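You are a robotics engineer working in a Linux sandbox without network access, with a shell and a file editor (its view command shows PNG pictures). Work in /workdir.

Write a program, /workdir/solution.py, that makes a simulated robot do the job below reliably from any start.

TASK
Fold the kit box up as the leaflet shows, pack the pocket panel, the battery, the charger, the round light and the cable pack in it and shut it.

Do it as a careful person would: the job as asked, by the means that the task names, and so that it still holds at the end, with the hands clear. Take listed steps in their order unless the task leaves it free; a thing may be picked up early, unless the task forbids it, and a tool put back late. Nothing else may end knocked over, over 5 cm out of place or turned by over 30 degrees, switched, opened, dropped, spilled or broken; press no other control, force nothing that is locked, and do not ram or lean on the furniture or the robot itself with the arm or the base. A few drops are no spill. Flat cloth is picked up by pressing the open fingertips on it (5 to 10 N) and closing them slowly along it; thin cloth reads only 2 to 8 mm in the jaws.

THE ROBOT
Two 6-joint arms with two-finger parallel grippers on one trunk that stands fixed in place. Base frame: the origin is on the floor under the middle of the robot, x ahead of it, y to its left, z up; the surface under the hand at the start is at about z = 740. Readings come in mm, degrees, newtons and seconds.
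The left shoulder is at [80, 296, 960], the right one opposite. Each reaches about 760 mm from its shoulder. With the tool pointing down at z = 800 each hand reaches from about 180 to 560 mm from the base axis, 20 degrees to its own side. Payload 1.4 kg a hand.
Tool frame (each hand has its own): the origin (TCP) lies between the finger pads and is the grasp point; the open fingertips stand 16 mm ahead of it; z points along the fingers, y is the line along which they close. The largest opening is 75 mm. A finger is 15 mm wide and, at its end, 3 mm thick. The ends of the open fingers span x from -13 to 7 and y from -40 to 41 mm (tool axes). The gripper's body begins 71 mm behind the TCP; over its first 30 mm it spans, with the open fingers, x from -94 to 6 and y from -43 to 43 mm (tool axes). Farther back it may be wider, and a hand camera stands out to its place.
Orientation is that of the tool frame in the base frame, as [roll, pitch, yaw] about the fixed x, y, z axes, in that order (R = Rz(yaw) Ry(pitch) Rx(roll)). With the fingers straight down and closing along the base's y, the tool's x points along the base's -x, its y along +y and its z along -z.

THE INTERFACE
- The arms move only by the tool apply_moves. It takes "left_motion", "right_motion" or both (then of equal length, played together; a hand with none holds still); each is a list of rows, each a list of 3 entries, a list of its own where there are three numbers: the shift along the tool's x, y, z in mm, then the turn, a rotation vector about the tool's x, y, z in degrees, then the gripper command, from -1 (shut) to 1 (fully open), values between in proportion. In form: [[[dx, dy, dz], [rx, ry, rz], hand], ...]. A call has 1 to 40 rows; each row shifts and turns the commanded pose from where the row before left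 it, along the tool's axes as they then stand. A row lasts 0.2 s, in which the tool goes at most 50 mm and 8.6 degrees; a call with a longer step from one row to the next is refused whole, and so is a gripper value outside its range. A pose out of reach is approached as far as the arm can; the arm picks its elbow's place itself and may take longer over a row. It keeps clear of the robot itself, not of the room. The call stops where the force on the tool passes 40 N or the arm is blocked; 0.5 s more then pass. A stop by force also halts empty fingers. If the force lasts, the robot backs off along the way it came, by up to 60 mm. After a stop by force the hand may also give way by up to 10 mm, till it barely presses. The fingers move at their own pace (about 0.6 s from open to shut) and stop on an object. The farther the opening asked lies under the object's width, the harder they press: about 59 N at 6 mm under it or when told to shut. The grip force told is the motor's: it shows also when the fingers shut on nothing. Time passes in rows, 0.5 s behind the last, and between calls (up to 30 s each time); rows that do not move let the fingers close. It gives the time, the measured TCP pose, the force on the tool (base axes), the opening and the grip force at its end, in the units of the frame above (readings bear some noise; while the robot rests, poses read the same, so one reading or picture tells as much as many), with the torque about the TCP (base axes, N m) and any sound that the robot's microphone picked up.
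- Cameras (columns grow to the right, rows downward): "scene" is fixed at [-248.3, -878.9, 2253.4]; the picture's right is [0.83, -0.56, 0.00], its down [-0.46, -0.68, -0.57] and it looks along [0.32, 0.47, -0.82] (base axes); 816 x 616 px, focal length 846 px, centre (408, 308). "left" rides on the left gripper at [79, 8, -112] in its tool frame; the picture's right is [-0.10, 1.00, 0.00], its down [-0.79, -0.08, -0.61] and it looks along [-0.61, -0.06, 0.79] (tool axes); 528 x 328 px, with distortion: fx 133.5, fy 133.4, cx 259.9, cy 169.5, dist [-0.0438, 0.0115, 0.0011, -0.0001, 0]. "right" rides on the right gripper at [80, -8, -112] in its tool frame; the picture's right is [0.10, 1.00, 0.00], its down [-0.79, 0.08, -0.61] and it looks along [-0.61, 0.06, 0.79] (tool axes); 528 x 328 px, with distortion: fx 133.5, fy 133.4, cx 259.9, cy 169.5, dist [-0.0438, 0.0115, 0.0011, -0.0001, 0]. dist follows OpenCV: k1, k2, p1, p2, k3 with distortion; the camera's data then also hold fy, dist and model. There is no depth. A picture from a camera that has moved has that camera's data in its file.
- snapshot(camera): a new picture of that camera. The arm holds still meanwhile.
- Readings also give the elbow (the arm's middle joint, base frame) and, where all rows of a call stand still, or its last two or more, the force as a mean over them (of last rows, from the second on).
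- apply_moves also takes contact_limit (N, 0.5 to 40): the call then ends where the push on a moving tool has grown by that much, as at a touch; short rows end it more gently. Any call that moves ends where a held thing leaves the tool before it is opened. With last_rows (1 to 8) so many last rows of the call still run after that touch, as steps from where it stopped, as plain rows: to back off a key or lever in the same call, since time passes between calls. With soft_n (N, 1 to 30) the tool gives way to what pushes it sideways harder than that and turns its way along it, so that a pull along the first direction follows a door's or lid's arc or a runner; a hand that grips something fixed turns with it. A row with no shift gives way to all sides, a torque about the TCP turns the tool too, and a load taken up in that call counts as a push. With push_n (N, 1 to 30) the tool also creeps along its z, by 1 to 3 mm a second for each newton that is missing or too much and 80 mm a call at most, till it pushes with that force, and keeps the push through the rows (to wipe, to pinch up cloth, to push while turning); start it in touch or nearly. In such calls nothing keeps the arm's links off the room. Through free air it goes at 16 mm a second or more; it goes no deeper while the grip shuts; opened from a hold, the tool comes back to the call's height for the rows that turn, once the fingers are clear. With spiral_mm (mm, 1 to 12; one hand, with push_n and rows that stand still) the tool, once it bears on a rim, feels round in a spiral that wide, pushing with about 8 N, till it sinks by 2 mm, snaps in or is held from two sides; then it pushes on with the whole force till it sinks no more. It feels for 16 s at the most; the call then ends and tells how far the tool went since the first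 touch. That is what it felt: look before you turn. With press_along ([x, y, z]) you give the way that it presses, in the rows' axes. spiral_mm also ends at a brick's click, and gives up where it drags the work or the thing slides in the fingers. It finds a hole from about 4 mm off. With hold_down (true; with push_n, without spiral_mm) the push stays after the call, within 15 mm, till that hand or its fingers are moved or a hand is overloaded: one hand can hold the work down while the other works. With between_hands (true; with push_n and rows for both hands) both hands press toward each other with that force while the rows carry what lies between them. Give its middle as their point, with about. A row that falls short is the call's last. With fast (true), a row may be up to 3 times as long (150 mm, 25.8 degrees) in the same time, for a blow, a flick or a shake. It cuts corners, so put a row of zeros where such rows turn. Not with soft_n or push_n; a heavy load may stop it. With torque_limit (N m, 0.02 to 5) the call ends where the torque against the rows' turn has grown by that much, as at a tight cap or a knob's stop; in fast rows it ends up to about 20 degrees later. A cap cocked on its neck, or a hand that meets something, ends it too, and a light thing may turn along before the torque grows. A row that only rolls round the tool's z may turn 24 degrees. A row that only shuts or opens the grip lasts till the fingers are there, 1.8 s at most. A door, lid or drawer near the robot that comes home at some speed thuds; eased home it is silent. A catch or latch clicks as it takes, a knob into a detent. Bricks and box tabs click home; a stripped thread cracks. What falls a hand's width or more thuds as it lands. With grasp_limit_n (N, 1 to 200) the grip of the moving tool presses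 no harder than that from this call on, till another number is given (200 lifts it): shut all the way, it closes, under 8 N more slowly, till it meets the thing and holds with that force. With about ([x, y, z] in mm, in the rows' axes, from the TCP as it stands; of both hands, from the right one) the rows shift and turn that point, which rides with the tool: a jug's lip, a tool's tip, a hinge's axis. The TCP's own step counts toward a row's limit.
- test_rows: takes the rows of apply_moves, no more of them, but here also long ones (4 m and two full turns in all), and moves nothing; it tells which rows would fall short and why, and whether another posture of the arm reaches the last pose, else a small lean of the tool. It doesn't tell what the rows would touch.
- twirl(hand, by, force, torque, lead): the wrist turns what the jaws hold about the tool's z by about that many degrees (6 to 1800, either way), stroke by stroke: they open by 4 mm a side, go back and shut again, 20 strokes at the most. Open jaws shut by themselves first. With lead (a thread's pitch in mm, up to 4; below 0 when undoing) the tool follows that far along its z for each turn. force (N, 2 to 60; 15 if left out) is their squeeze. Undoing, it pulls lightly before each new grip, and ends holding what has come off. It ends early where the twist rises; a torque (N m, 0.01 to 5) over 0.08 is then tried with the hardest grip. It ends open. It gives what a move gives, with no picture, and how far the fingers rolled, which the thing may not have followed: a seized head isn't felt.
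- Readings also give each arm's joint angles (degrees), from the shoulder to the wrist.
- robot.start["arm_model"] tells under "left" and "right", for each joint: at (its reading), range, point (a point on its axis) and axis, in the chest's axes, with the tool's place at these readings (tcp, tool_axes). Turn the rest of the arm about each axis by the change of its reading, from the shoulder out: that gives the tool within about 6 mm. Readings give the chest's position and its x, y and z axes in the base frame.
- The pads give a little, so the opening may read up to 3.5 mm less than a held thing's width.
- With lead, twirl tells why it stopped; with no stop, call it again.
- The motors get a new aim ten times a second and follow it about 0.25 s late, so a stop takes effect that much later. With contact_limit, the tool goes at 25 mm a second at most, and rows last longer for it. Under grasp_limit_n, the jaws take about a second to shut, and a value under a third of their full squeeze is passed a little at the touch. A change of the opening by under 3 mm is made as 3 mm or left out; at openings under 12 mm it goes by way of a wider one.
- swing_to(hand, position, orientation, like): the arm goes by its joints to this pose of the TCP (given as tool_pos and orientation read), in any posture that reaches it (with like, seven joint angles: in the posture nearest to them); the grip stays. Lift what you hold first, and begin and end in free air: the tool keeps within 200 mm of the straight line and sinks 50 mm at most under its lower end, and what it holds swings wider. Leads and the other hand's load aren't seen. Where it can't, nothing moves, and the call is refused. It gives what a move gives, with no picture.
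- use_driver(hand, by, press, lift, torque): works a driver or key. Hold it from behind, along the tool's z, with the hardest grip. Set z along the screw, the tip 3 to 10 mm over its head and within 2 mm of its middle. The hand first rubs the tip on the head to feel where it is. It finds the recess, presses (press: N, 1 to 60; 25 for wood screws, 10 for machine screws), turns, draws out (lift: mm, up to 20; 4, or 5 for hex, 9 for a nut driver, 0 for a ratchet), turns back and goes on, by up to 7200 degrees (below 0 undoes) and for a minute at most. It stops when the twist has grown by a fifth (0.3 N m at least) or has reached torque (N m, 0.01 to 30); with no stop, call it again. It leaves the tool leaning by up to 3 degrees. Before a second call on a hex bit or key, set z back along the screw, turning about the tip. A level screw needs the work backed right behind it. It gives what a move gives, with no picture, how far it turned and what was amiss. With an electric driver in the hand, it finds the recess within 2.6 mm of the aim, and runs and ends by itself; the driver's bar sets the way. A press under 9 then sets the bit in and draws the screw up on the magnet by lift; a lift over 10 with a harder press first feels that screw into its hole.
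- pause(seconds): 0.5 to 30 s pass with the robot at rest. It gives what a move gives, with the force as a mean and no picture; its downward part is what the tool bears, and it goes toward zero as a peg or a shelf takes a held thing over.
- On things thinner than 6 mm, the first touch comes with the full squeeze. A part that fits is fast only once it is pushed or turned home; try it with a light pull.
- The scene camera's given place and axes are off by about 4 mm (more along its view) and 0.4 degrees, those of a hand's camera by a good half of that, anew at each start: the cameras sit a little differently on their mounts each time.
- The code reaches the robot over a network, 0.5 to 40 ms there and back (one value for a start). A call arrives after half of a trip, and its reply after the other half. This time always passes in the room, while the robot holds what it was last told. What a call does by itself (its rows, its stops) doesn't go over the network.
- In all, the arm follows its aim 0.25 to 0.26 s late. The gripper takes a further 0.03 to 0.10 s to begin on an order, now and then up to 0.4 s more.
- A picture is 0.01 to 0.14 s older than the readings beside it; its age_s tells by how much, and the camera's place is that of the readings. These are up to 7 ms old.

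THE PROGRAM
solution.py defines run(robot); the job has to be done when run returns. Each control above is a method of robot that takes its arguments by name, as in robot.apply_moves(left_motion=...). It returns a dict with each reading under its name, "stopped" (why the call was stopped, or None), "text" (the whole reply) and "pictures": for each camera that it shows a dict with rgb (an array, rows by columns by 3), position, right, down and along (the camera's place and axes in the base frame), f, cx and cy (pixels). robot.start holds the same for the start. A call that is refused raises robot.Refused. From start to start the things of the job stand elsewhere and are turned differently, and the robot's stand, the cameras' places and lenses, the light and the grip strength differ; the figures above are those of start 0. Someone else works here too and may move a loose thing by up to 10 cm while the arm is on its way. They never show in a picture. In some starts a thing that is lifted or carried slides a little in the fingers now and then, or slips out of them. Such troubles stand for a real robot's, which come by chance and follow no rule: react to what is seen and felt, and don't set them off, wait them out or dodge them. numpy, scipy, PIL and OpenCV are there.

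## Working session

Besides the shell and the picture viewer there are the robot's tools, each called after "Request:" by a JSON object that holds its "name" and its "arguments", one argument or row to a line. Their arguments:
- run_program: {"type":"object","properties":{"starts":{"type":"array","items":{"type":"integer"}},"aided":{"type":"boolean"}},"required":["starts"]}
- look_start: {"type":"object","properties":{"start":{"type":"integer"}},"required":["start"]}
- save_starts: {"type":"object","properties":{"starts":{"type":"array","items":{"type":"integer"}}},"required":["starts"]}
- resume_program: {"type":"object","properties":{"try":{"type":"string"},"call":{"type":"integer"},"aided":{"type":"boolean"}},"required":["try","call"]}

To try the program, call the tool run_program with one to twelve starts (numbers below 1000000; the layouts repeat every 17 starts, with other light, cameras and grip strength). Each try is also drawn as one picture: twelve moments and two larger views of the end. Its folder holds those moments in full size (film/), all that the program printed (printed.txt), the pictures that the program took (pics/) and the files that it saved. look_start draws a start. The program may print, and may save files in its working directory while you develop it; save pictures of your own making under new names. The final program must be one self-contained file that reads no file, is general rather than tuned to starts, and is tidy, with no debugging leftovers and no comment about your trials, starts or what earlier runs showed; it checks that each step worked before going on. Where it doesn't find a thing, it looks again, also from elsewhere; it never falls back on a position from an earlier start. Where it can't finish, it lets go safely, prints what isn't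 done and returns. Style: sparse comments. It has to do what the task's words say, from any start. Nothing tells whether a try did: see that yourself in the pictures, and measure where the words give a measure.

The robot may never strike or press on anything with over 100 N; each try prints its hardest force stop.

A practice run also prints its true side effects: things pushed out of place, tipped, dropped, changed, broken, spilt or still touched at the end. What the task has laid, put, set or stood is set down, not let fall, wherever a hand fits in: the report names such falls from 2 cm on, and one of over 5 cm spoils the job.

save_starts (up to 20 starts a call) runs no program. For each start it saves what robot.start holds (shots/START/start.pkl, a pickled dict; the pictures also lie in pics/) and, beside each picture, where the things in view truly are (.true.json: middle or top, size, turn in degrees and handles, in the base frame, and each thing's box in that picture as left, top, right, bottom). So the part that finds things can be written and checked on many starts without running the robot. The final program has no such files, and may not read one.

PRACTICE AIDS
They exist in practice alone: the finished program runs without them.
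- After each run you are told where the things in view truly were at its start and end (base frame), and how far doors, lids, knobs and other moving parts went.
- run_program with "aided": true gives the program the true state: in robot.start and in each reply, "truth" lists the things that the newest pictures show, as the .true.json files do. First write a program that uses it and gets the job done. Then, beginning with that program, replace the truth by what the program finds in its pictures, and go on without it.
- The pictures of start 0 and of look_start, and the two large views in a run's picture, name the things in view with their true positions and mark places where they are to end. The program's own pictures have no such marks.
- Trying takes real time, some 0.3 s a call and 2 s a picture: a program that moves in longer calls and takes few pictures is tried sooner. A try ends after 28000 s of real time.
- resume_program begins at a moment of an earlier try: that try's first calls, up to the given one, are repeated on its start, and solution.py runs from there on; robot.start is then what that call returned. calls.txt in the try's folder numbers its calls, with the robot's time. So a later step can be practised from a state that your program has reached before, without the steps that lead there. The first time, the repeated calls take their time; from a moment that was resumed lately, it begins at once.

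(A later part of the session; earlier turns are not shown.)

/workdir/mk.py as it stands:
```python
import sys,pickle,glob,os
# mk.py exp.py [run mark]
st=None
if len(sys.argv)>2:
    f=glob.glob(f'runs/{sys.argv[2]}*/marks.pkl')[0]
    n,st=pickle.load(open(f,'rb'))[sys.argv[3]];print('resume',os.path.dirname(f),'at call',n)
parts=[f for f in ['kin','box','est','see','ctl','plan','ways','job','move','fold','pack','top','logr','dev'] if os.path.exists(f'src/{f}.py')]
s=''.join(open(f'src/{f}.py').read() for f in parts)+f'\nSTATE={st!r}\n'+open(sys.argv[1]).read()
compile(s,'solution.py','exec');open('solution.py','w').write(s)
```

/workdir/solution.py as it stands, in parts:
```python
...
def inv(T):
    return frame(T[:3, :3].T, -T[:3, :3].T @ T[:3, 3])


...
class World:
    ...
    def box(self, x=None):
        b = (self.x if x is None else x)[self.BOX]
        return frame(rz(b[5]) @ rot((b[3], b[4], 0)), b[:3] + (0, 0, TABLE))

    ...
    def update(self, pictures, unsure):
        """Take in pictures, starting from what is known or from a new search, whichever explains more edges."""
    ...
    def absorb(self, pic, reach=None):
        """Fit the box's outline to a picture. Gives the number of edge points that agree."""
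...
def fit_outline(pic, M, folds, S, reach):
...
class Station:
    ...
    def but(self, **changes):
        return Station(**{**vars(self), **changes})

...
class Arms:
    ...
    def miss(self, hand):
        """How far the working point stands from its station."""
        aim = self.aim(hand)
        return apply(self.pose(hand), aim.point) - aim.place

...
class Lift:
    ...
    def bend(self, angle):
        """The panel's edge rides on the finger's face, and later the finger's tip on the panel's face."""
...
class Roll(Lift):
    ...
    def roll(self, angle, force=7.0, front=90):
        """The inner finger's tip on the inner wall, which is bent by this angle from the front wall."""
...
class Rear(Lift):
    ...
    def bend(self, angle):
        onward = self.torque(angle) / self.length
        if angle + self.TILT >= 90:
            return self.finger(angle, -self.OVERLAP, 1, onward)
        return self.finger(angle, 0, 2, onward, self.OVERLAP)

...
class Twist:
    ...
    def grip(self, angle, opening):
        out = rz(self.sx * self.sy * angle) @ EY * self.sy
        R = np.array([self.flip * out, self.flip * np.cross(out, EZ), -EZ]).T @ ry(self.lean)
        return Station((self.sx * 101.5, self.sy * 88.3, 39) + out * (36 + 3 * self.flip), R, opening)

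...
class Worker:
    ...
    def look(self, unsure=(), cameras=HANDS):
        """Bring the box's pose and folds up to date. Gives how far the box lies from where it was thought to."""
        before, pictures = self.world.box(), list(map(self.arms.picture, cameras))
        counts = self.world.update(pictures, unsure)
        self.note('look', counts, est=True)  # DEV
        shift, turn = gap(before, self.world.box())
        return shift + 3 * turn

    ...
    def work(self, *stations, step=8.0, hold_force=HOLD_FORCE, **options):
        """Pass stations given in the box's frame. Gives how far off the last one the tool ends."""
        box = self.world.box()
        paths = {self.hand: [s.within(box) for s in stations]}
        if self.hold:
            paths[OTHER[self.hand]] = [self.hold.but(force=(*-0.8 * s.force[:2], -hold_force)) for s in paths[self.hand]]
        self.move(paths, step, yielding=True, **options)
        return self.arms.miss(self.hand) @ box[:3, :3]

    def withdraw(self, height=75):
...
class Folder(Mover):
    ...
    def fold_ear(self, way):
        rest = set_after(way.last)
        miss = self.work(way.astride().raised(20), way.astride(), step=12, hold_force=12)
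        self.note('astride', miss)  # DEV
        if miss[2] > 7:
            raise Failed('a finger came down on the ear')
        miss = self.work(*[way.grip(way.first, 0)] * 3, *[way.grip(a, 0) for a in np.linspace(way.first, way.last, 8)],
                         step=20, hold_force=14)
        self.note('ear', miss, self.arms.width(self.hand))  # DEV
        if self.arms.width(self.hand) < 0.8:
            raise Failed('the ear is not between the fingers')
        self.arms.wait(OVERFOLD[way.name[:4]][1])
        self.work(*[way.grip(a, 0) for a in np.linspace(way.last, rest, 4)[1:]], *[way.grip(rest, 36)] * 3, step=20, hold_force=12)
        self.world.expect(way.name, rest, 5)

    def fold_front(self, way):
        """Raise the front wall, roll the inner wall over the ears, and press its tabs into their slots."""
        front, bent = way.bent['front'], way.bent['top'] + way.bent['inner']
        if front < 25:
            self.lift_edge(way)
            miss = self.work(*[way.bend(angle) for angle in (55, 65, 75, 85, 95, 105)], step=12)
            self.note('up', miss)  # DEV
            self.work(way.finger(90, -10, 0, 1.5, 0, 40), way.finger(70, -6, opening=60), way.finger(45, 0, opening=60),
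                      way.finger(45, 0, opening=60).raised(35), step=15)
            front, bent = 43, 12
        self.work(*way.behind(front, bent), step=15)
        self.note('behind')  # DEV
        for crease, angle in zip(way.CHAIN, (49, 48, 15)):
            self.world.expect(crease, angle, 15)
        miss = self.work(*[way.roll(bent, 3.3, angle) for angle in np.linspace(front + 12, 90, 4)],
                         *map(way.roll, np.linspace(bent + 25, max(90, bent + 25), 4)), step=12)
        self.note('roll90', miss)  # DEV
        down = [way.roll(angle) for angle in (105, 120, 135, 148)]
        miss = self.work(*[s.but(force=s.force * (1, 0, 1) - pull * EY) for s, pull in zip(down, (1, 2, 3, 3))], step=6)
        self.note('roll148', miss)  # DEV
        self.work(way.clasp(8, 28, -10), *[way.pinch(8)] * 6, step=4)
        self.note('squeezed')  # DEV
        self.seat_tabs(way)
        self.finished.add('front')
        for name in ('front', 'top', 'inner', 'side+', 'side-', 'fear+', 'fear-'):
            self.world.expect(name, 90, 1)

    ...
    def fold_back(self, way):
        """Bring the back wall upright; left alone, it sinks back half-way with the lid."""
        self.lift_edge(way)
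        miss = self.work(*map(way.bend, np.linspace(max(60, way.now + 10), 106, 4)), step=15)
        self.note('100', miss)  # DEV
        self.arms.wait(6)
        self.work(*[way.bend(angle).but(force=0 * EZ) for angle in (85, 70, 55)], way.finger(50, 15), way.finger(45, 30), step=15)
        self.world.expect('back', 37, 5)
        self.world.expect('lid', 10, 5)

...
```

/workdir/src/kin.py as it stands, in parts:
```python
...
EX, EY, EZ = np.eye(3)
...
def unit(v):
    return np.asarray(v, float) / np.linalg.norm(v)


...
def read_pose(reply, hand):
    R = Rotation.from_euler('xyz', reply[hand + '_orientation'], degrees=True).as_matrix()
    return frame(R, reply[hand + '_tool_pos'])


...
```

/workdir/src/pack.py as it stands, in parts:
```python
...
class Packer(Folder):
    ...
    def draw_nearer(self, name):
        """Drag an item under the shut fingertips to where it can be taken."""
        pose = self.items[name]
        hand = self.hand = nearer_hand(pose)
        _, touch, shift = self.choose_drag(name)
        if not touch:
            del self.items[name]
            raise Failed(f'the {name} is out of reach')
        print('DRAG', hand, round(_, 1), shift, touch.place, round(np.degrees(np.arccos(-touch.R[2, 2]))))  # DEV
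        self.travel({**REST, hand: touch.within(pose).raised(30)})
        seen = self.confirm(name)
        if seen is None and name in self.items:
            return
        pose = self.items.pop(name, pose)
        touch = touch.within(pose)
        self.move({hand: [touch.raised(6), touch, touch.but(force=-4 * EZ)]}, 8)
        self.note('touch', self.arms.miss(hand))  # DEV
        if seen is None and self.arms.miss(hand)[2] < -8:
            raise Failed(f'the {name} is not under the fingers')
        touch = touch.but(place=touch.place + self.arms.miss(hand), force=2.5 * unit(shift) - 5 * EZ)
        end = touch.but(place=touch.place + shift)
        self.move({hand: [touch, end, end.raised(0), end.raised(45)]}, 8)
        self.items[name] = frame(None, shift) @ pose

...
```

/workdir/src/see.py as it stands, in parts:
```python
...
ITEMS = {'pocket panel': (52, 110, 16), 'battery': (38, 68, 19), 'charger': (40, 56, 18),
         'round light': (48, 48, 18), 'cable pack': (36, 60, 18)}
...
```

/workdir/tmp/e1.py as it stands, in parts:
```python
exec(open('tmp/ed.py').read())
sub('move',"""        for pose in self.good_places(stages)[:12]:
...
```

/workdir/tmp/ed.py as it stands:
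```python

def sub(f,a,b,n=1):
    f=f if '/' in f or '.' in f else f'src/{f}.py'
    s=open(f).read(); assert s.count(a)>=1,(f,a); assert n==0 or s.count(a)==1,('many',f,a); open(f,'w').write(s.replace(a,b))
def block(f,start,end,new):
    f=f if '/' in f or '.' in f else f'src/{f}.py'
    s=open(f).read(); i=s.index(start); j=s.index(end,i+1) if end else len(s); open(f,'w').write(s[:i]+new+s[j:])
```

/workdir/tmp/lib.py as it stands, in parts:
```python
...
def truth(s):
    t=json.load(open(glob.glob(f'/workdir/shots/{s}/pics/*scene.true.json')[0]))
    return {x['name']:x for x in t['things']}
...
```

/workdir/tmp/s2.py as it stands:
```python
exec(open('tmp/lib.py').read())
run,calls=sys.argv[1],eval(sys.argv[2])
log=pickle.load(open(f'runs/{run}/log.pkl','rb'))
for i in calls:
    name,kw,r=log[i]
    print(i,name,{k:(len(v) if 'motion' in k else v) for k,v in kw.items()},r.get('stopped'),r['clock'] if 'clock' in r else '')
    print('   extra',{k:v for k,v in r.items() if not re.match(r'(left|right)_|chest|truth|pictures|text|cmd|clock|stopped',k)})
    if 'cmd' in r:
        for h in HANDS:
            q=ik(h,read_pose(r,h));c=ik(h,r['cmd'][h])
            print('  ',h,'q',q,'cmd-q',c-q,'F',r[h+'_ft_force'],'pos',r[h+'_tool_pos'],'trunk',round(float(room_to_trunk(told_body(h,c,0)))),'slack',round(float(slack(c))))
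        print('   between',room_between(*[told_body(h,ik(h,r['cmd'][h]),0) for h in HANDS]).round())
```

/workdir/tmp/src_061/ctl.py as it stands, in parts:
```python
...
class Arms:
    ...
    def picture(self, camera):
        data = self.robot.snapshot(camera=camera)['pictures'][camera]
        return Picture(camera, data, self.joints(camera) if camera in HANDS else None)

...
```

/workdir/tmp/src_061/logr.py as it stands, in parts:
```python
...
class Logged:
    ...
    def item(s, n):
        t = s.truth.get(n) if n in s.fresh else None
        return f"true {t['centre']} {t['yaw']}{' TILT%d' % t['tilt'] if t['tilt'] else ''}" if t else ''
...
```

```bash
cd /workdir; cat > tmp/t5.py <<'E'
exec(open('/workdir/tmp/lib.py').read())
import re
for d in sorted(glob.glob('runs/05[5-9]_*')+glob.glob('runs/06*_*')):
    out=open(d+'/out.txt').read();log=pickle.load(open(d+'/log.pkl','rb'))
    off=0
    m=re.search(r'MARK cal (\d+)',out)
    if m and int(m[1])>60: off=int(m[1])
    for m in re.finditer(r'DRAG (\w+).*\n(?:route.*\n)?(\w+) .*\n\d+s touch (\[.*?\]) #(\d+)',out):
        h,n,i=m[1],m[2],int(m[4])-off
        name=[k for k in ITEMS if k.startswith(n)][0]
        T=read_pose(log[i][2],h)
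        def pos(k):
            for l in log[k:]:
                for t in l[2].get('truth',[]):
                    if t['name']==name: return np.array(t['centre'])
        print(d[5:],n,'down in tool',(-T[2,:3]).round(2).tolist(),'moved',pos(i+1)-pos(i),m[3])
E
python3 tmp/t5.py
```

```text
056_start53 pocke down in tool [0.01, 0.59, 0.81] moved [-101.   60.    0.] [0.8 0.4 2.2]
056_start60 cable down in tool [0.03, 0.42, 0.91] moved [-121.   -3.    0.] [-3.  -1.8  0.4]
058_start52 pocke down in tool [0.29, 0.47, 0.83] moved [-116.    0.    0.] [ 1.4 -3.1  1.9]
058_start54 pocke down in tool [0.01, -0.2, 0.98] moved [-103.  -58.    0.] [0.7 2.  2.5]
058_start56 charg down in tool [-0.17, -0.2, 0.97] moved [110. -60.   0.] [2.2 0.4 1.5]
058_start58 pocke down in tool [-0.2, 0.38, 0.9] moved [-105.   56.    0.] [2.3 0.4 3. ]
058_start63 cable down in tool [0.0, -0.43, 0.9] moved [-78.   0.   0.] [-0.2 -1.9  1.3]
059_start61 charg down in tool [-0.3, 0.02, 0.96] moved [81.  2.  0.] [1.8 0.  0.9]
059_start62 charg down in tool [0.03, 0.42, 0.91] moved [-102.  -63.    0.] [-1.2  1.1 -0.9]
060_start67 pocke down in tool [-0.21, 0.42, 0.88] moved [-105.   56.    0.] [2.2 1.7 2.8]
060_start71 pocke down in tool [0.22, -0.32, 0.92] moved [-103.  -60.    0.] [-0.8  0.8  3. ]
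060_start71 charg down in tool [-0.27, 0.44, 0.85] moved [-118.   -2.    0.] [ 1.2 -2.1  0.9]
061_start70 pocke down in tool [0.01, 0.55, 0.84] moved [-121.   -3.    0.] [-12.   -0.8 -11.2]
061_start70 charg down in tool [0.02, -0.28, 0.96] moved [-102.  -59.    0.] [-1.4 -1.3 -1.3]
061_start73 charg down in tool [-0.17, -0.19, 0.97] moved [109. -61.   0.] [1.4 0.4 1. ]
061_start75 pocke down in tool [-0.19, 0.38, 0.91] moved [-107.   57.    0.] [-1.1  1.6  1.7]
061_start77 pocke down in tool [-0.03, 0.61, 0.79] moved [-106.   59.    0.] [-1.1 -1.2  3.2]
061_start77 cable down in tool [-0.03, -0.41, 0.91] moved [-119.    1.    0.] [-2.  -1.3  0.2]
061_start86 pocke down in tool [0.01, 0.5, 0.87] moved [0. 0. 0.] [-12.3   1.4 -11.8]
062_start86 pocke down in tool [0.01, -0.79, 0.61] moved [0. 0. 0.] [-0.2 -1.4 -1.1]
062_start86 pocke down in tool [0.01, -0.79, 0.61] moved [-3.  0.  0.] [-0.4 -3.6 -0.7]
062_start86 pocke down in tool [0.01, -0.8, 0.6] moved [-118.    3.    0.] [-0.6 -1.4 -2. ]
062_start86 pocke down in tool [0.01, 0.38, 0.93] moved [-117.   -3.    0.] [-1.8 -0.2 -1.6]
062_start86 charg down in tool [0.01, 0.47, 0.88] moved [-118.   -5.    0.] [-0.9  0.3  0.4]
```

```bash
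cd /workdir; python3 - <<'E'
exec(open('tmp/ed.py').read())
sub('pack',"force=2.5 * unit(shift) - 5 * EZ)","force=4 * unit(shift) - 9 * EZ)")
E
cat > exp/drag.py <<'E'
def main(d):
    n='pocket panel'
    for k in range(3):
        p=d.items[n].copy()
        d.draw_nearer(n); d.arms.picture('scene'); print('AFTER',d.r.item(n))
        if d.r.truth[n]['centre'][0]<740: break
        d.items[n]=p
E
python3 mk.py exp/drag.py 061_start86 "pocket panel"; python3 tmp/s2.py 062_start86 "[3,4,9,10,15,16]"
```

```text
resume runs/061_start86 at call 261
3 apply_moves {'right_motion': 6} None 654.2
   extra {"right joints allow a turn about the tool's z of": [30.0, -200.0]}
   left q [25.3 10.4 99.5 70.1 -0.2 -0.7] cmd-q [-0.3 -0.3  0.4 -0.1  0.2  0.6] F [-0.7, -0.3, 0.5] pos [308.0, 417.4, 952.4] trunk 110 slack 18
   right q [ -5.6  72.   65.   -9.1   5.  -85.6] cmd-q [ 0.   0.4  0.6  2.8 -0.4  0.7] F [-0.1, 1.3, 4.5] pos [728.7, -307.6, 755.8] trunk 124 slack 20
   between 514.0
4 apply_moves {'right_motion': 24} None 659.5
   extra {"right joints allow a turn about the tool's z of": [30.0, -210.0]}
   left q [25.3 10.4 99.5 70.1 -0.2 -0.7] cmd-q [-0.3 -0.3  0.4 -0.1  0.2  0.6] F [-0.1, -0.2, -0.4] pos [308.0, 417.3, 952.4] trunk 110 slack 18
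   right q [ -7.3  45.5 110.4 -28.9   6.5 -84.7] cmd-q [-0.  -0.2  0.1  0.3  0.3 -0.1] F [2.6, 0.6, -1.4] pos [611.3, -307.5, 801.8] trunk 120 slack 33
   between 515.0
9 apply_moves {'right_motion': 6} None 685.5
   extra {"right joints allow a turn about the tool's z of": [30.0, -210.0]}
   left q [25.3 10.5 99.5 70.2 -0.2 -0.7] cmd-q [-0.3 -0.4  0.5 -0.1  0.2  0.6] F [0.5, -0.2, -0.6] pos [308.0, 417.3, 952.2] trunk 110 slack 18
   right q [ -3.6  79.5  48.7  -0.3   3.6 -86.6] cmd-q [ 0.3  0.3  1.   2.4 -0.8  0.3] F [-4.3, 0.6, 4.9] pos [756.9, -289.7, 756.1] trunk 125 slack 7
   between 514.0
10 apply_moves {'right_motion': 24} None 690.9
   extra {"right joints allow a turn about the tool's z of": [30.0, -210.0]}
   left q [25.3 10.5 99.5 70.2 -0.1 -0.7] cmd-q [-0.2 -0.4  0.5 -0.1  0.1  0.6] F [-0.1, -0.7, 0.7] pos [308.0, 417.3, 952.2] trunk 110 slack 18
   right q [ -4.6  49.1 102.6 -24.7   4.4 -86.4] cmd-q [ 0.1 -0.1 -0.2  0.3  0.2  0. ] F [-1.2, 1.3, -1.2] pos [638.3, -290.3, 801.1] trunk 121 slack 32
   between 514.0
15 apply_moves {'right_motion': 6} None 719.4
   extra {"right joints allow a turn about the tool's z of": [30.0, -210.0]}
   left q [25.3 10.5 99.5 70.1 -0.1 -0.7] cmd-q [-0.2 -0.4  0.4 -0.1  0.1  0.6] F [0.2, -0.8, -0.5] pos [308.0, 417.3, 952.1] trunk 110 slack 18
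   right q [ -3.4  78.1  52.3  -3.1   3.3 -86.9] cmd-q [ 0.1  0.4  0.2  3.8 -0.4  0.6] F [-0.2, -1.4, 5.4] pos [753.3, -287.7, 755.6] trunk 125 slack 9
   between 514.0
16 apply_moves {'right_motion': 24} None 724.7
   extra {"right joints allow a turn about the tool's z of": [30.0, -210.0]}
   left q [25.3 10.5 99.5 70.1 -0.1 -0.7] cmd-q [-0.2 -0.4  0.4 -0.1  0.1  0.6] F [0.3, 0.6, -0.2] pos [308.0, 417.3, 952.1] trunk 110 slack 18
   right q [ -4.4  48.8 103.8 -25.9   4.4 -86.6] cmd-q [ 0.  -0.3 -0.1  0.7 -0.1  0. ] F [1.9, -0.2, -1.3] pos [635.1, -287.1, 800.4] trunk 121 slack 31
   between 514.0
```

Request:
{"name": "resume_program", "arguments": {
  "try": "061_start86",
  "call": 261,
  "aided": true
}}

```text
start 86: the program ran to its end; ended at 657 s after 5 calls; force stops 0; side effects: none; picture: runs/063_start86/film.png
truly, at the start (base frame, mm): kit box middle [459.0, 45.0, 741.0], turned 162.0 degrees; pocket panel middle [685.0, -296.0, 748.0], turned -27.0 degrees; kit box inside top [459.0, 43.0, 743.0], turned 162.0 degrees; battery middle [479.0, -503.0, 749.0], turned 75.0 degrees; charger middle [672.0, 298.0, 749.0], turned 32.0 degrees; round light middle [516.0, 393.0, 749.0], turned 165.0 degrees; cable pack middle [565.0, 468.0, 749.0], turned 86.0 degrees; kit box right front ear middle [375.0, 197.0, 741.0], turned to -0.0 degrees (shut 90.0, open 0.0); kit box right side middle [338.0, 85.0, 741.0], turned to 0.0 degrees (shut 90.0, open 0.0); kit box lid flap middle [352.0, -277.0, 741.0], turned to 0.0 degrees (shut 90.0, open 0.0); kit box right back ear middle [301.0, -26.0, 741.0], turned to 0.0 degrees (shut 90.0, open 0.0); kit box front wall middle [497.0, 157.0, 741.0], turned to -0.0 degrees (shut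 90.0, open 0.0); kit box wall top middle [506.0, 186.0, 741.0], turned to -0.0 degrees (shut 90.0, open 0.0); kit box inner wall middle [515.0, 214.0, 741.0], turned to -0.0 degrees (shut 90.0, open 0.0); kit box back wall middle [422.0, -67.0, 741.0], turned to -0.0 degrees (shut 90.0, open 0.0); kit box lid middle [387.0, -174.0, 741.0], turned to -0.0 degrees (shut 90.0, open 0.0)
truly, at the end (base frame, mm): kit box middle [370.0, 52.0, 741.0], turned -171.0 degrees; pocket panel middle [651.0, -285.0, 748.0], turned -29.0 degrees; kit box inside top [370.0, 50.0, 743.0], turned -171.0 degrees; battery middle [479.0, -503.0, 749.0], turned 75.0 degrees; charger middle [672.0, 298.0, 749.0], turned 32.0 degrees; round light middle [516.0, 393.0, 749.0], turned 165.0 degrees; cable pack middle [565.0, 468.0, 749.0], turned 86.0 degrees; kit box left lid wing middle [491.0, -110.0, 856.0], turned to 92.5 degrees (shut 90.0, open 0.0); kit box lid flap middle [406.0, -187.0, 923.0], turned to 65.2 degrees (shut 90.0, open 0.0); kit box lid middle [398.0, -137.0, 839.0], turned to 7.5 degrees (shut 90.0, open 0.0); kit box wall top middle [356.0, 139.0, 795.0], turned to 86.3 degrees (shut 90.0, open 0.0); kit box left back ear middle [454.0, -23.0, 769.0], turned to 93.7 degrees (shut 90.0, open 0.0); kit box front wall middle [356.0, 142.0, 768.0], turned to 89.5 degrees (shut 90.0, open 0.0); kit box back wall middle [386.0, -59.0, 759.0], turned to 39.8 degrees (shut 90.0, open 0.0); kit box inner wall middle [357.0, 135.0, 769.0], turned to 93.0 degrees (shut 90.0, open 0.0); leaflet middle [767.0, -6.0, 873.0], turned -92.0 degrees
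truly, parts that move: kit box right front ear turns from 90 (shut) to 0 (open) degrees: -0 at the start, -0 to -0 on the way, -0 at the end; kit box right side turns from 90 (shut) to 0 (open) degrees: 0 at the start, 0 to 89.7 on the way, 89.7 at the end; kit box lid flap turns from 90 (shut) to 0 (open) degrees: 0 at the start, 0 to 65.2 on the way, 65.2 at the end; kit box right back ear turns from 90 (shut) to 0 (open) degrees: 0 at the start, 0 to 0 on the way, 0 at the end; kit box front wall turns from 90 (shut) to 0 (open) degrees: -0 at the start, -0 to 89.5 on the way, 89.5 at the end; kit box wall top turns from 90 (shut) to 0 (open) degrees: -0 at the start, -0 to 86.3 on the way, 86.3 at the end; kit box inner wall turns from 90 (shut) to 0 (open) degrees: -0 at the start, -0 to 93 on the way, 93 at the end; kit box back wall turns from 90 (shut) to 0 (open) degrees: -0 at the start, -0 to 39.8 on the way, 39.8 at the end
```

```bash
cd /workdir; cat runs/$(ls runs | tail -1)/out.txt | cut -c1-200
```

```text
DRAG right 42.5 [-120.    0.    0.] [14.3 30.3 16. ] 55
pocke 0.67 650s sight [ 763. -287.  740.  150.] true [770.0, -287.0, 748.0] -30.0 #263 b370,52,9 FW=90 iw=93 lbe=94 llw=92 l=8 lf=65 rs=90 wt=86 F [-2.2  0.7  0.6] w0
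652s touch [-0.5 -0.7 -0.7] #264 b370,52,9 BW=40 F [ 1.2 -0.1  4.2] w0
AFTER true [651.0, -285.0, 748.0] -29.0
real 21 cpu 10
```

```bash
cd /workdir; cat src/est.py
```

```text
def small(v):
    return frame(rot(v[3:6]), v[:3])


def camera_mount(hand):
    s = SIDE[hand]
    right, along = unit([-0.0973 * s, 0.9953, 0]), unit([-0.6091, -0.05955 * s, 0.7908])
    return frame(np.array([right, np.cross(along, right), along]).T, (79.5, 7.85 * s, -112))


class Picture:
    def __init__(self, camera, data, q=None):
        self.camera, self.q = camera, q
        self.rgb = cv2.GaussianBlur(data['rgb'].astype('f4'), (0, 0), 0.6)
        u, _, v = np.linalg.svd(np.array([data['right'], data['down'], data['along']]).T)
        self.given = frame(u @ v, data['position'])
        self.focal = np.array([data['f'], data.get('fy', data['f'])])
        self.centre = np.array([data['cx'], data['cy']]) - 0.5
        self.dist = np.array(data.get('dist', np.zeros(5)), float)
        warm = warmth(self.rgb)
        self.cardness = np.select([warm > 0.17, warm < -0.05, self.rgb[..., 2] > 110], [1, -1, -0.4])

    def project(self, X):
        z = np.maximum(X[..., 2], 1e-3)
        x, y = X[..., 0] / z, X[..., 1] / z
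        k1, k2, p1, p2, k3 = self.dist
        r = np.minimum(x * x + y * y, 9)
        d = 1 + r * (k1 + r * (k2 + r * k3))
        bent = [x * d + 2 * p1 * x * y + p2 * (r + 2 * x * x), y * d + p1 * (r + 2 * y * y) + 2 * p2 * x * y]
        return np.stack(bent, -1) * self.focal + self.centre

    def rays(self, pixels):
        X = np.concatenate([(pixels - self.centre) / self.focal, np.ones(pixels.shape[:-1] + (1,))], -1)
        for _ in range(8 if self.dist.any() else 0):
            X[..., :2] += 0.8 * (pixels - self.project(X)) / self.focal
        return X / np.linalg.norm(X, axis=-1, keepdims=True)

    def shows(self, pixels, border=3):
        return ((pixels > border) & (pixels < np.array(self.rgb.shape[1::-1]) - 1 - border)).all(-1)

    def sample(self, pixels):
        return cv2.remap(self.rgb, pixels.astype('f4'), None, cv2.INTER_LINEAR)


def warmth(rgb):
    return (rgb[..., 0] - rgb[..., 2]) / (rgb[..., 0] + rgb[..., 2] + 10)


class World:
    """A Kalman filter over the errors of both arms and all cameras, the box's pose and its folds."""
    ARM = {'left': slice(0, 28), 'right': slice(28, 56)}
    SCENE, BOX, FOLDS = slice(56, 62), slice(62, 68), slice(68, 82)
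    # joint offsets, play, sag, the arm's foot, the camera's mount
    PLAY = np.array([0.15, 0.04, 0.04, 0.08, 0.12, 0.2])
    ARM_SPREAD = np.r_[1.5, 1.5, 1.5, 3, 3, 3, PLAY, 0.08, 0.1, 0.3, 0.5, 6, 6, 6, 1, 1, 1, 3, 2, 3, 0.3, 0.3, 0.3]
    SAG = np.array([0.03, 0.05, 0.35, 0.8])
    MASSES = np.array([1.47, 0.98, 0.47, 1.1])

    def __init__(self):
        self.x, self.table_edge = np.zeros(82), 0.0
        spread = np.r_[self.ARM_SPREAD, self.ARM_SPREAD, 4, 4, 9, 0.35, 0.35, 0.35, np.zeros(20)]
        self.P = np.diag(spread ** 2 + 1e-6)

    def arm_errors(self, hand, q, x=None):
        """What the joints truly stand beyond their readings, and how the arm's foot is displaced."""
        e = (self.x if x is None else x)[self.ARM[hand]]
        T, points, axes = chain(hand, q)
        gripper = T[..., None, :3, :] @ (-44, 0, -105, 1)
        centres = np.concatenate([(points[..., 1:3, :] + points[..., 2:4, :]) / 2, points[..., 4:5, :], gripper], -2)
        beyond = np.zeros_like(q) + e[:6] + e[6:12]
        for j in range(1, 5):
            lever = self.MASSES[j - 1:] @ (centres[..., j - 1:, :] - points[..., j:j + 1, :])
            torque = 9.81e-3 * (lever[..., 0] * axes[..., j, 1] - lever[..., 1] * axes[..., j, 0])
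            beyond[..., j] += (self.SAG[j - 1] + e[11 + j]) * torque
        foot = frame(None, (60, 300 * SIDE[hand], 960))
        return beyond, foot @ small(e[16:22]) @ inv(foot)

    def tool(self, hand, q, x=None):
        beyond, foot = self.arm_errors(hand, q, x)
        return foot @ fk(hand, q + beyond)

    def joints_for(self, hand, T):
        """The readings at which the tool truly is at T."""
        q = ik(hand, T)
        for _ in range(2):
            beyond, foot = self.arm_errors(hand, q)
            q = ik(hand, inv(foot) @ T) - beyond
        return q

    def camera(self, pic, x=None):
        x = self.x if x is None else x
        if pic.camera == 'scene':
            return pic.given @ small(x[self.SCENE])
        return self.tool(pic.camera, pic.q, x) @ small(x[self.ARM[pic.camera]][22:]) @ camera_mount(pic.camera)

    def box(self, x=None):
        b = (self.x if x is None else x)[self.BOX]
        return frame(rz(b[5]) @ rot((b[3], b[4], 0)), b[:3] + (0, 0, TABLE))

    def put_box(self, pose):
        self.x[self.BOX][[0, 1, 5]] = *pose[:2, 3], atan2d(pose[1, 0], pose[0, 0])

    def fold(self, name):
        return self.x[self.FOLDS][CREASES.index(name)]

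    def reset(self, index, value, spread):
        index = np.arange(82)[index]
        self.x[index] = value
        self.P[index, :] = 0
        self.P[:, index] = 0
        self.P[index, index] = np.square(spread) + 1e-6

    def expect(self, name, angle, spread):
        self.reset(self.FOLDS.start + CREASES.index(name), angle, spread)

    def loosen(self, shift, turn, fold=0.0):
        self.P[self.BOX, self.BOX] += np.diag(np.square([shift, shift, 0, 0, 0, turn]))
        self.P[self.FOLDS, self.FOLDS] += np.diag(np.square(fold * (self.x[self.FOLDS] > 5)))

    def forget_play(self, hand):
        start = self.ARM[hand].start
        self.reset(slice(start + 6, start + 12), 0, self.PLAY)

    def regain(self, pictures, unsure):
        """Search for the box's pose and for these groups of folds by its silhouette. True if they come out far off."""
        views = [(pic, inv(self.camera(pic))) for pic in pictures]

        def score(x):
            return sum(coverage(pic, camera @ self.box(x), x[self.FOLDS]) for pic, camera in views)

        def best_of(moves, margin):
            trials = [self.x + move for move in moves]
            scores = list(map(score, trials))
            if max(scores) <= score(self.x) + margin:
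                return False
            self.x = trials[np.argmax(scores)]
            return True

        shifts = np.eye(82)[self.BOX][[0, 1, 5]] * [[1], [1], [0.3]]
        shifts, before = np.vstack([shifts, -shifts]), self.x
        for size in (40, 20, 10, 5, 2):
            while best_of(size * shifts, 5):
                pass
        self.loosen(8, 2.5)
        for names in unsure:
            axes = np.eye(82)[self.FOLDS][[CREASES.index(name) for name in names]]
            turns = np.array(list(product(range(-10, 116, (5, 12, 24)[len(names) - 1]), repeat=len(names)))) - axes @ self.x
            if best_of(turns[abs(turns).max(1) > 8] @ axes, 0.004 * abs(score(self.x)) + 50):
                while best_of(np.array(list(product((-4, 0, 4), repeat=len(names)))) @ axes, 5):
                    pass
                for name in names:
                    self.expect(name, self.fold(name), 8)
        return abs(self.x - before).max() > 8

    def update(self, pictures, unsure):
        """Take in pictures, starting from what is known or from a new search, whichever explains more edges."""
        afresh = deepcopy(self)
        counts = list(map(self.absorb, pictures))
        if afresh.regain(pictures, unsure):
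            other = list(map(afresh.absorb, pictures))
            if abs(afresh.x - self.x).max() > 6: print('REGAIN' if sum(other) > sum(counts) + 10 else 'regain', counts, other, afresh.x[self.BOX][[0, 1, 5]].round(), [(n, round(afresh.fold(n))) for n in CREASES if abs(afresh.fold(n) - self.fold(n)) > 6])  # DEV
            if sum(other) > sum(counts) + 10:
                self.x, self.P, counts = afresh.x, afresh.P, other
        return counts

    def view(self, pic):
        """The box in the camera's frame, and how that pose and the folds change with the state."""
        M = inv(self.camera(pic)) @ self.box()
        G = np.zeros((20, 82))
        G[6:, self.FOLDS] = np.eye(14)
        for i in np.r_[self.ARM.get(pic.camera, self.SCENE), self.BOX]:
            x = self.x.copy()
            x[i] += 0.01
            D = inv(M) @ inv(self.camera(pic, x)) @ self.box(x)
            G[:6, i] = np.r_[D[:3, 3], np.degrees([D[2, 1], D[0, 2], D[1, 0]])] / 0.01
        return M, G

    def absorb(self, pic, reach=None):
        """Fit the box's outline to a picture. Gives the number of edge points that agree."""
        M, G = self.view(pic)
        S = G @ self.P @ G.T + 1e-8 * np.eye(20)
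        fit = fit_outline(pic, M, self.x[self.FOLDS], S, reach)
        if fit is None:
            return 0
        pose, folds, information, pull, count = fit
        prior = self.x.copy()
        for _ in range(2):
            D = inv(M) @ pose
            miss = np.r_[D[:3, 3], rotvec(D[:3, :3]), folds - self.x[self.FOLDS]] + G @ (self.x - prior)
            gain = self.P @ G.T @ np.linalg.inv(np.eye(20) + information @ G @ self.P @ G.T)
            self.x = prior + gain @ (information @ miss + pull)
            P = self.P - gain @ information @ G @ self.P
            M, G = self.view(pic)
        self.P = (P + P.T) / 2
        if pic.camera in HANDS:
            self.forget_play(pic.camera)
        return count


def coverage(pic, M, folds):
    """How many more pixels of card than of background lie within the box's silhouette."""
    mask = np.zeros(pic.rgb.shape[:2], 'u1')
    for name, T in panel_poses(folds).items():
        X = apply(M @ T, RIMS[name])
        if (X[:, 2] > 5).any():
            cv2.fillPoly(mask, [pic.project(X[X[:, 2] > 5]).round().astype('i4')], 1)
    return pic.cardness[mask > 0].sum()


def visible_edges(pic, M, folds):
    """Outline points that the camera sees: pixels, outward normals, what lies behind, and their derivatives."""
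    local = panel_poses(folds)
    poses = np.array([M @ local[name] for name in NAMES])
    R, t = poses[EDGE_OWNER, :3, :3], poses[EDGE_OWNER, :3, 3]
    X = np.einsum('nij,nj->ni', R, EDGE_POINTS) + t
    out, up = np.einsum('nij,nj->ni', R, EDGE_NORMALS), R[:, :, 2]
    from_above, rim_seen = ((X + up * CARD / 2) * up).sum(1) < 0, (X * out).sum(1) < 0
    X = X + up * np.where(rim_seen, np.where(from_above, 1, CARD - 1), np.where(from_above, CARD, 0))[:, None]
    u = pic.project(X)
    keep = (X[:, 2] > 15) & pic.shows(u)
    X, u, out, up, from_above, owner = (a[keep] for a in (X, u, out, up, from_above, EDGE_OWNER))
    along = pic.project(X + 0.3 * np.cross(up, out)) - u
    n = along[:, ::-1] * (-1, 1) * np.where(from_above, 1, -1)[:, None]
    n /= np.linalg.norm(n, axis=1, keepdims=True) + 1e-12
    behind, far = cast(poses, pic.rays(np.vstack([u + 1.5 * n, u + 3.5 * n, u - 0.5 * n])))
    behind, far = behind.reshape(3, -1), far.reshape(3, -1)
    seen = far.min(0) > np.linalg.norm(X, axis=1) - 6
    slope = np.stack([((pic.project(X + 0.1 * e) - u) * n).sum(1) * 10 for e in np.eye(3)], 1)
    J = np.zeros((len(X), 20))
    J[:, :3] = slope @ M[:3, :3]
    J[:, 3:6] = np.radians(np.cross(X - M[:3, 3], slope)) @ M[:3, :3]
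    for k, name in enumerate(NAMES):
        own = owner == k
        while name != 'base':
            parent, point, axis, _ = PANELS[name]
            T = poses[NAMES.index(name)]
            J[own, 5 + NAMES.index(name)] = np.radians(np.cross(X[own] - apply(T, point), slope[own]) @ T[:3, :3] @ axis)
            name = parent
    return u[seen], n[seen], behind[:2].max(0)[seen], J[seen], owner[seen]


def find_edges(pic, u, n, reach):
    """Along each normal, the offset of the step from card to table, and whether there is one."""
    s = np.arange(-reach - 3, reach + 3.01, 0.5)
    rgb = pic.sample(u[:, None] + s[None, :, None] * n[:, None])
    colour, warm = rgb[..., 0] - rgb[..., 2], warmth(rgb)
    step = (colour[:, 5:-7] - colour[:, 7:-5]) * ((warm[:, :-12] > 0.1) & (warm[:, 12:] < -0.05))
    best, top = step.argmax(1), step.max(1)
    near = abs(np.arange(step.shape[1]) - best[:, None]) < 4
    weight = np.clip(step - 0.6 * top[:, None], 0, None) * near
    return weight @ s[6:-6] / (weight.sum(1) + 1e-9), top > 6


def fit_outline(pic, M, folds, S, reach):
    prior = np.linalg.inv(S)
    d = np.zeros(20)
    for _ in range(12):
        u, n, behind, J, _ = visible_edges(pic, M @ small(d), folds + d[6:])
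        u, n, J = u[behind < 0], n[behind < 0], J[behind < 0]
        if len(u) < 12:
            return None
        if reach is None:
            reach = np.clip(2.5 * np.percentile(np.sqrt(((J @ S) * J).sum(1)), 85), 4, 30)
        e, found = find_edges(pic, u, n, round(reach))
        J, e = J[found], e[found]
        move = np.zeros(20)
        for _ in range(8):
            w = 1 / (1 + ((e - J @ move) / max(0.5, reach / 5)) ** 2) ** 2 / 0.8 ** 2
            information = J.T @ (J * w[:, None])
            move = np.linalg.solve(information + prior, J.T @ (w * e) - prior @ d)
        d += move
        if reach <= 2.5:
            break
        reach = max(2.5, reach * 0.7)
    count = int((abs(e - J @ move) < 0.8).sum())
    if count < max(12, 0.6 * len(e)):
        return None
    return M @ small(d), folds + d[6:], information, prior @ d, count
```

```bash
cd /workdir; cat > tmp/e2.py <<'E'
exec(open('tmp/ed.py').read())
sub('est',"""                self.x, self.P, counts = afresh.x, afresh.P, other
        return counts
""","""                self.x, self.P = afresh.x, afresh.P
                counts = other  # DEV
        self.counts = counts  # DEV
""")
sub('est',"def absorb(self, pic, reach=None):","def absorb(self, pic):")
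sub('est',"fit_outline(pic, M, self.x[self.FOLDS], S, reach)","fit_outline(pic, M, self.x[self.FOLDS], S)")
sub('est',"""def fit_outline(pic, M, folds, S, reach):
    prior = np.linalg.inv(S)
    d = np.zeros(20)
""",'''def fit_outline(pic, M, folds, S):
    """Refine the box's pose M in the camera's frame and its folds, whose covariance is S. None if too few edges agree."""
    prior, d, reach = np.linalg.inv(S), np.zeros(20), None
''')
sub('job',"""        counts = self.world.update(pictures, unsure)
        self.note('look', counts, est=True)  # DEV""","""        self.world.update(pictures, unsure)
        self.note('look', self.world.counts, est=True)  # DEV""")
sub('job',"""        return self.arms.miss(self.hand) @ box[:3, :3]
""","""        self.lm = self.arms.miss(self.hand) @ box[:3, :3]  # DEV
        return self.arms.miss(self.hand) @ box[:3, :3]
""")
sub('fold',"""        miss = self.work(*[way.grip(way.first, 0)] * 3, *[way.grip(a, 0) for a in np.linspace(way.first, way.last, 8)],
                         step=20, hold_force=14)
        self.note('ear', miss,""","""        self.work(*[way.grip(way.first, 0)] * 3, *[way.grip(a, 0) for a in np.linspace(way.first, way.last, 8)],
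                  step=20, hold_force=14)
        self.note('ear', self.lm,""")
sub('fold',"miss = self.work(*[way.bend(angle) for angle in (55,","self.work(*[way.bend(angle) for angle in (55,")
sub('fold',"'up', miss","'up', self.lm")
sub('fold',"""        miss = self.work(*[way.roll(bent, 3.3, angle) for angle in np.linspace(front + 12, 90, 4)],
                         *map""","""        self.work(*[way.roll(bent, 3.3, angle) for angle in np.linspace(front + 12, 90, 4)],
                  *map""")
sub('fold',"'roll90', miss","'roll90', self.lm")
sub('fold',"miss = self.work(*[s.but(force=s.force * (1, 0, 1)","self.work(*[s.but(force=s.force * (1, 0, 1)")
sub('fold',"'roll148', miss","'roll148', self.lm")
sub('fold',"miss = self.work(*map(way.bend, np.linspace(max(60","self.work(*map(way.bend, np.linspace(max(60")
sub('fold',"'100', miss","'100', self.lm")
E
python3 tmp/e2.py
cat > src/head.txt <<'E'
"""Folds the kit box, packs its five items and shuts it.

The outline of the card, seen by all three cameras, tells where the box and its folds are and how far the arms are
off their readings. One hand holds the box down while the other folds; the box is shifted where a fold is out of
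easy reach. After each step the box or the item is looked at again, and a step that has not worked is repeated.
"""
E
cat > build.py <<'E'
import re,ast,sys
parts=['kin','box','est','see','ctl','plan','ways','job','move','fold','pack','top']
s=open('src/head.txt').read()+''.join(open(f'src/{f}.py').read() for f in parts)
s=''.join(l for l in s.splitlines(True) if not l.rstrip().endswith('# DEV'))
tree=ast.parse(s);open('solution.py','w').write(s)
for f in ast.walk(tree):
    if isinstance(f,ast.FunctionDef):
        names=[n for n in ast.walk(f) if isinstance(n,ast.Name)]
        st={n.id for n in names if isinstance(n.ctx,ast.Store)}|{a.arg for a in f.args.args};ld={n.id for n in names if isinstance(n.ctx,ast.Load)}
        if st-ld-{'_','self'}: print('unused in',f.name,st-ld-{'_','self'})
words=re.findall(r'\w+',s)
for n in ast.walk(tree):
    if isinstance(n,(ast.FunctionDef,ast.ClassDef)) and words.count(n.name)<2 and n.name not in('run','__init__'): print('unused def',n.name)
for w in set(words):
    if w.isupper() and len(w)>2 and words.count(w)<2: print('unused const',w)
L=s.splitlines();print(len(L),'lines; over 120:',sum(len(l)>120 for l in L),'max',max(map(len,L)),'| prints',s.count('print('))
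E
python3 build.py
```

```text
unused def wrap
unused const INTER_LINEAR
unused const BORDER_CONSTANT
unused const MORPH_CLOSE
2000 lines; over 120: 45 max 137 | prints 3
```

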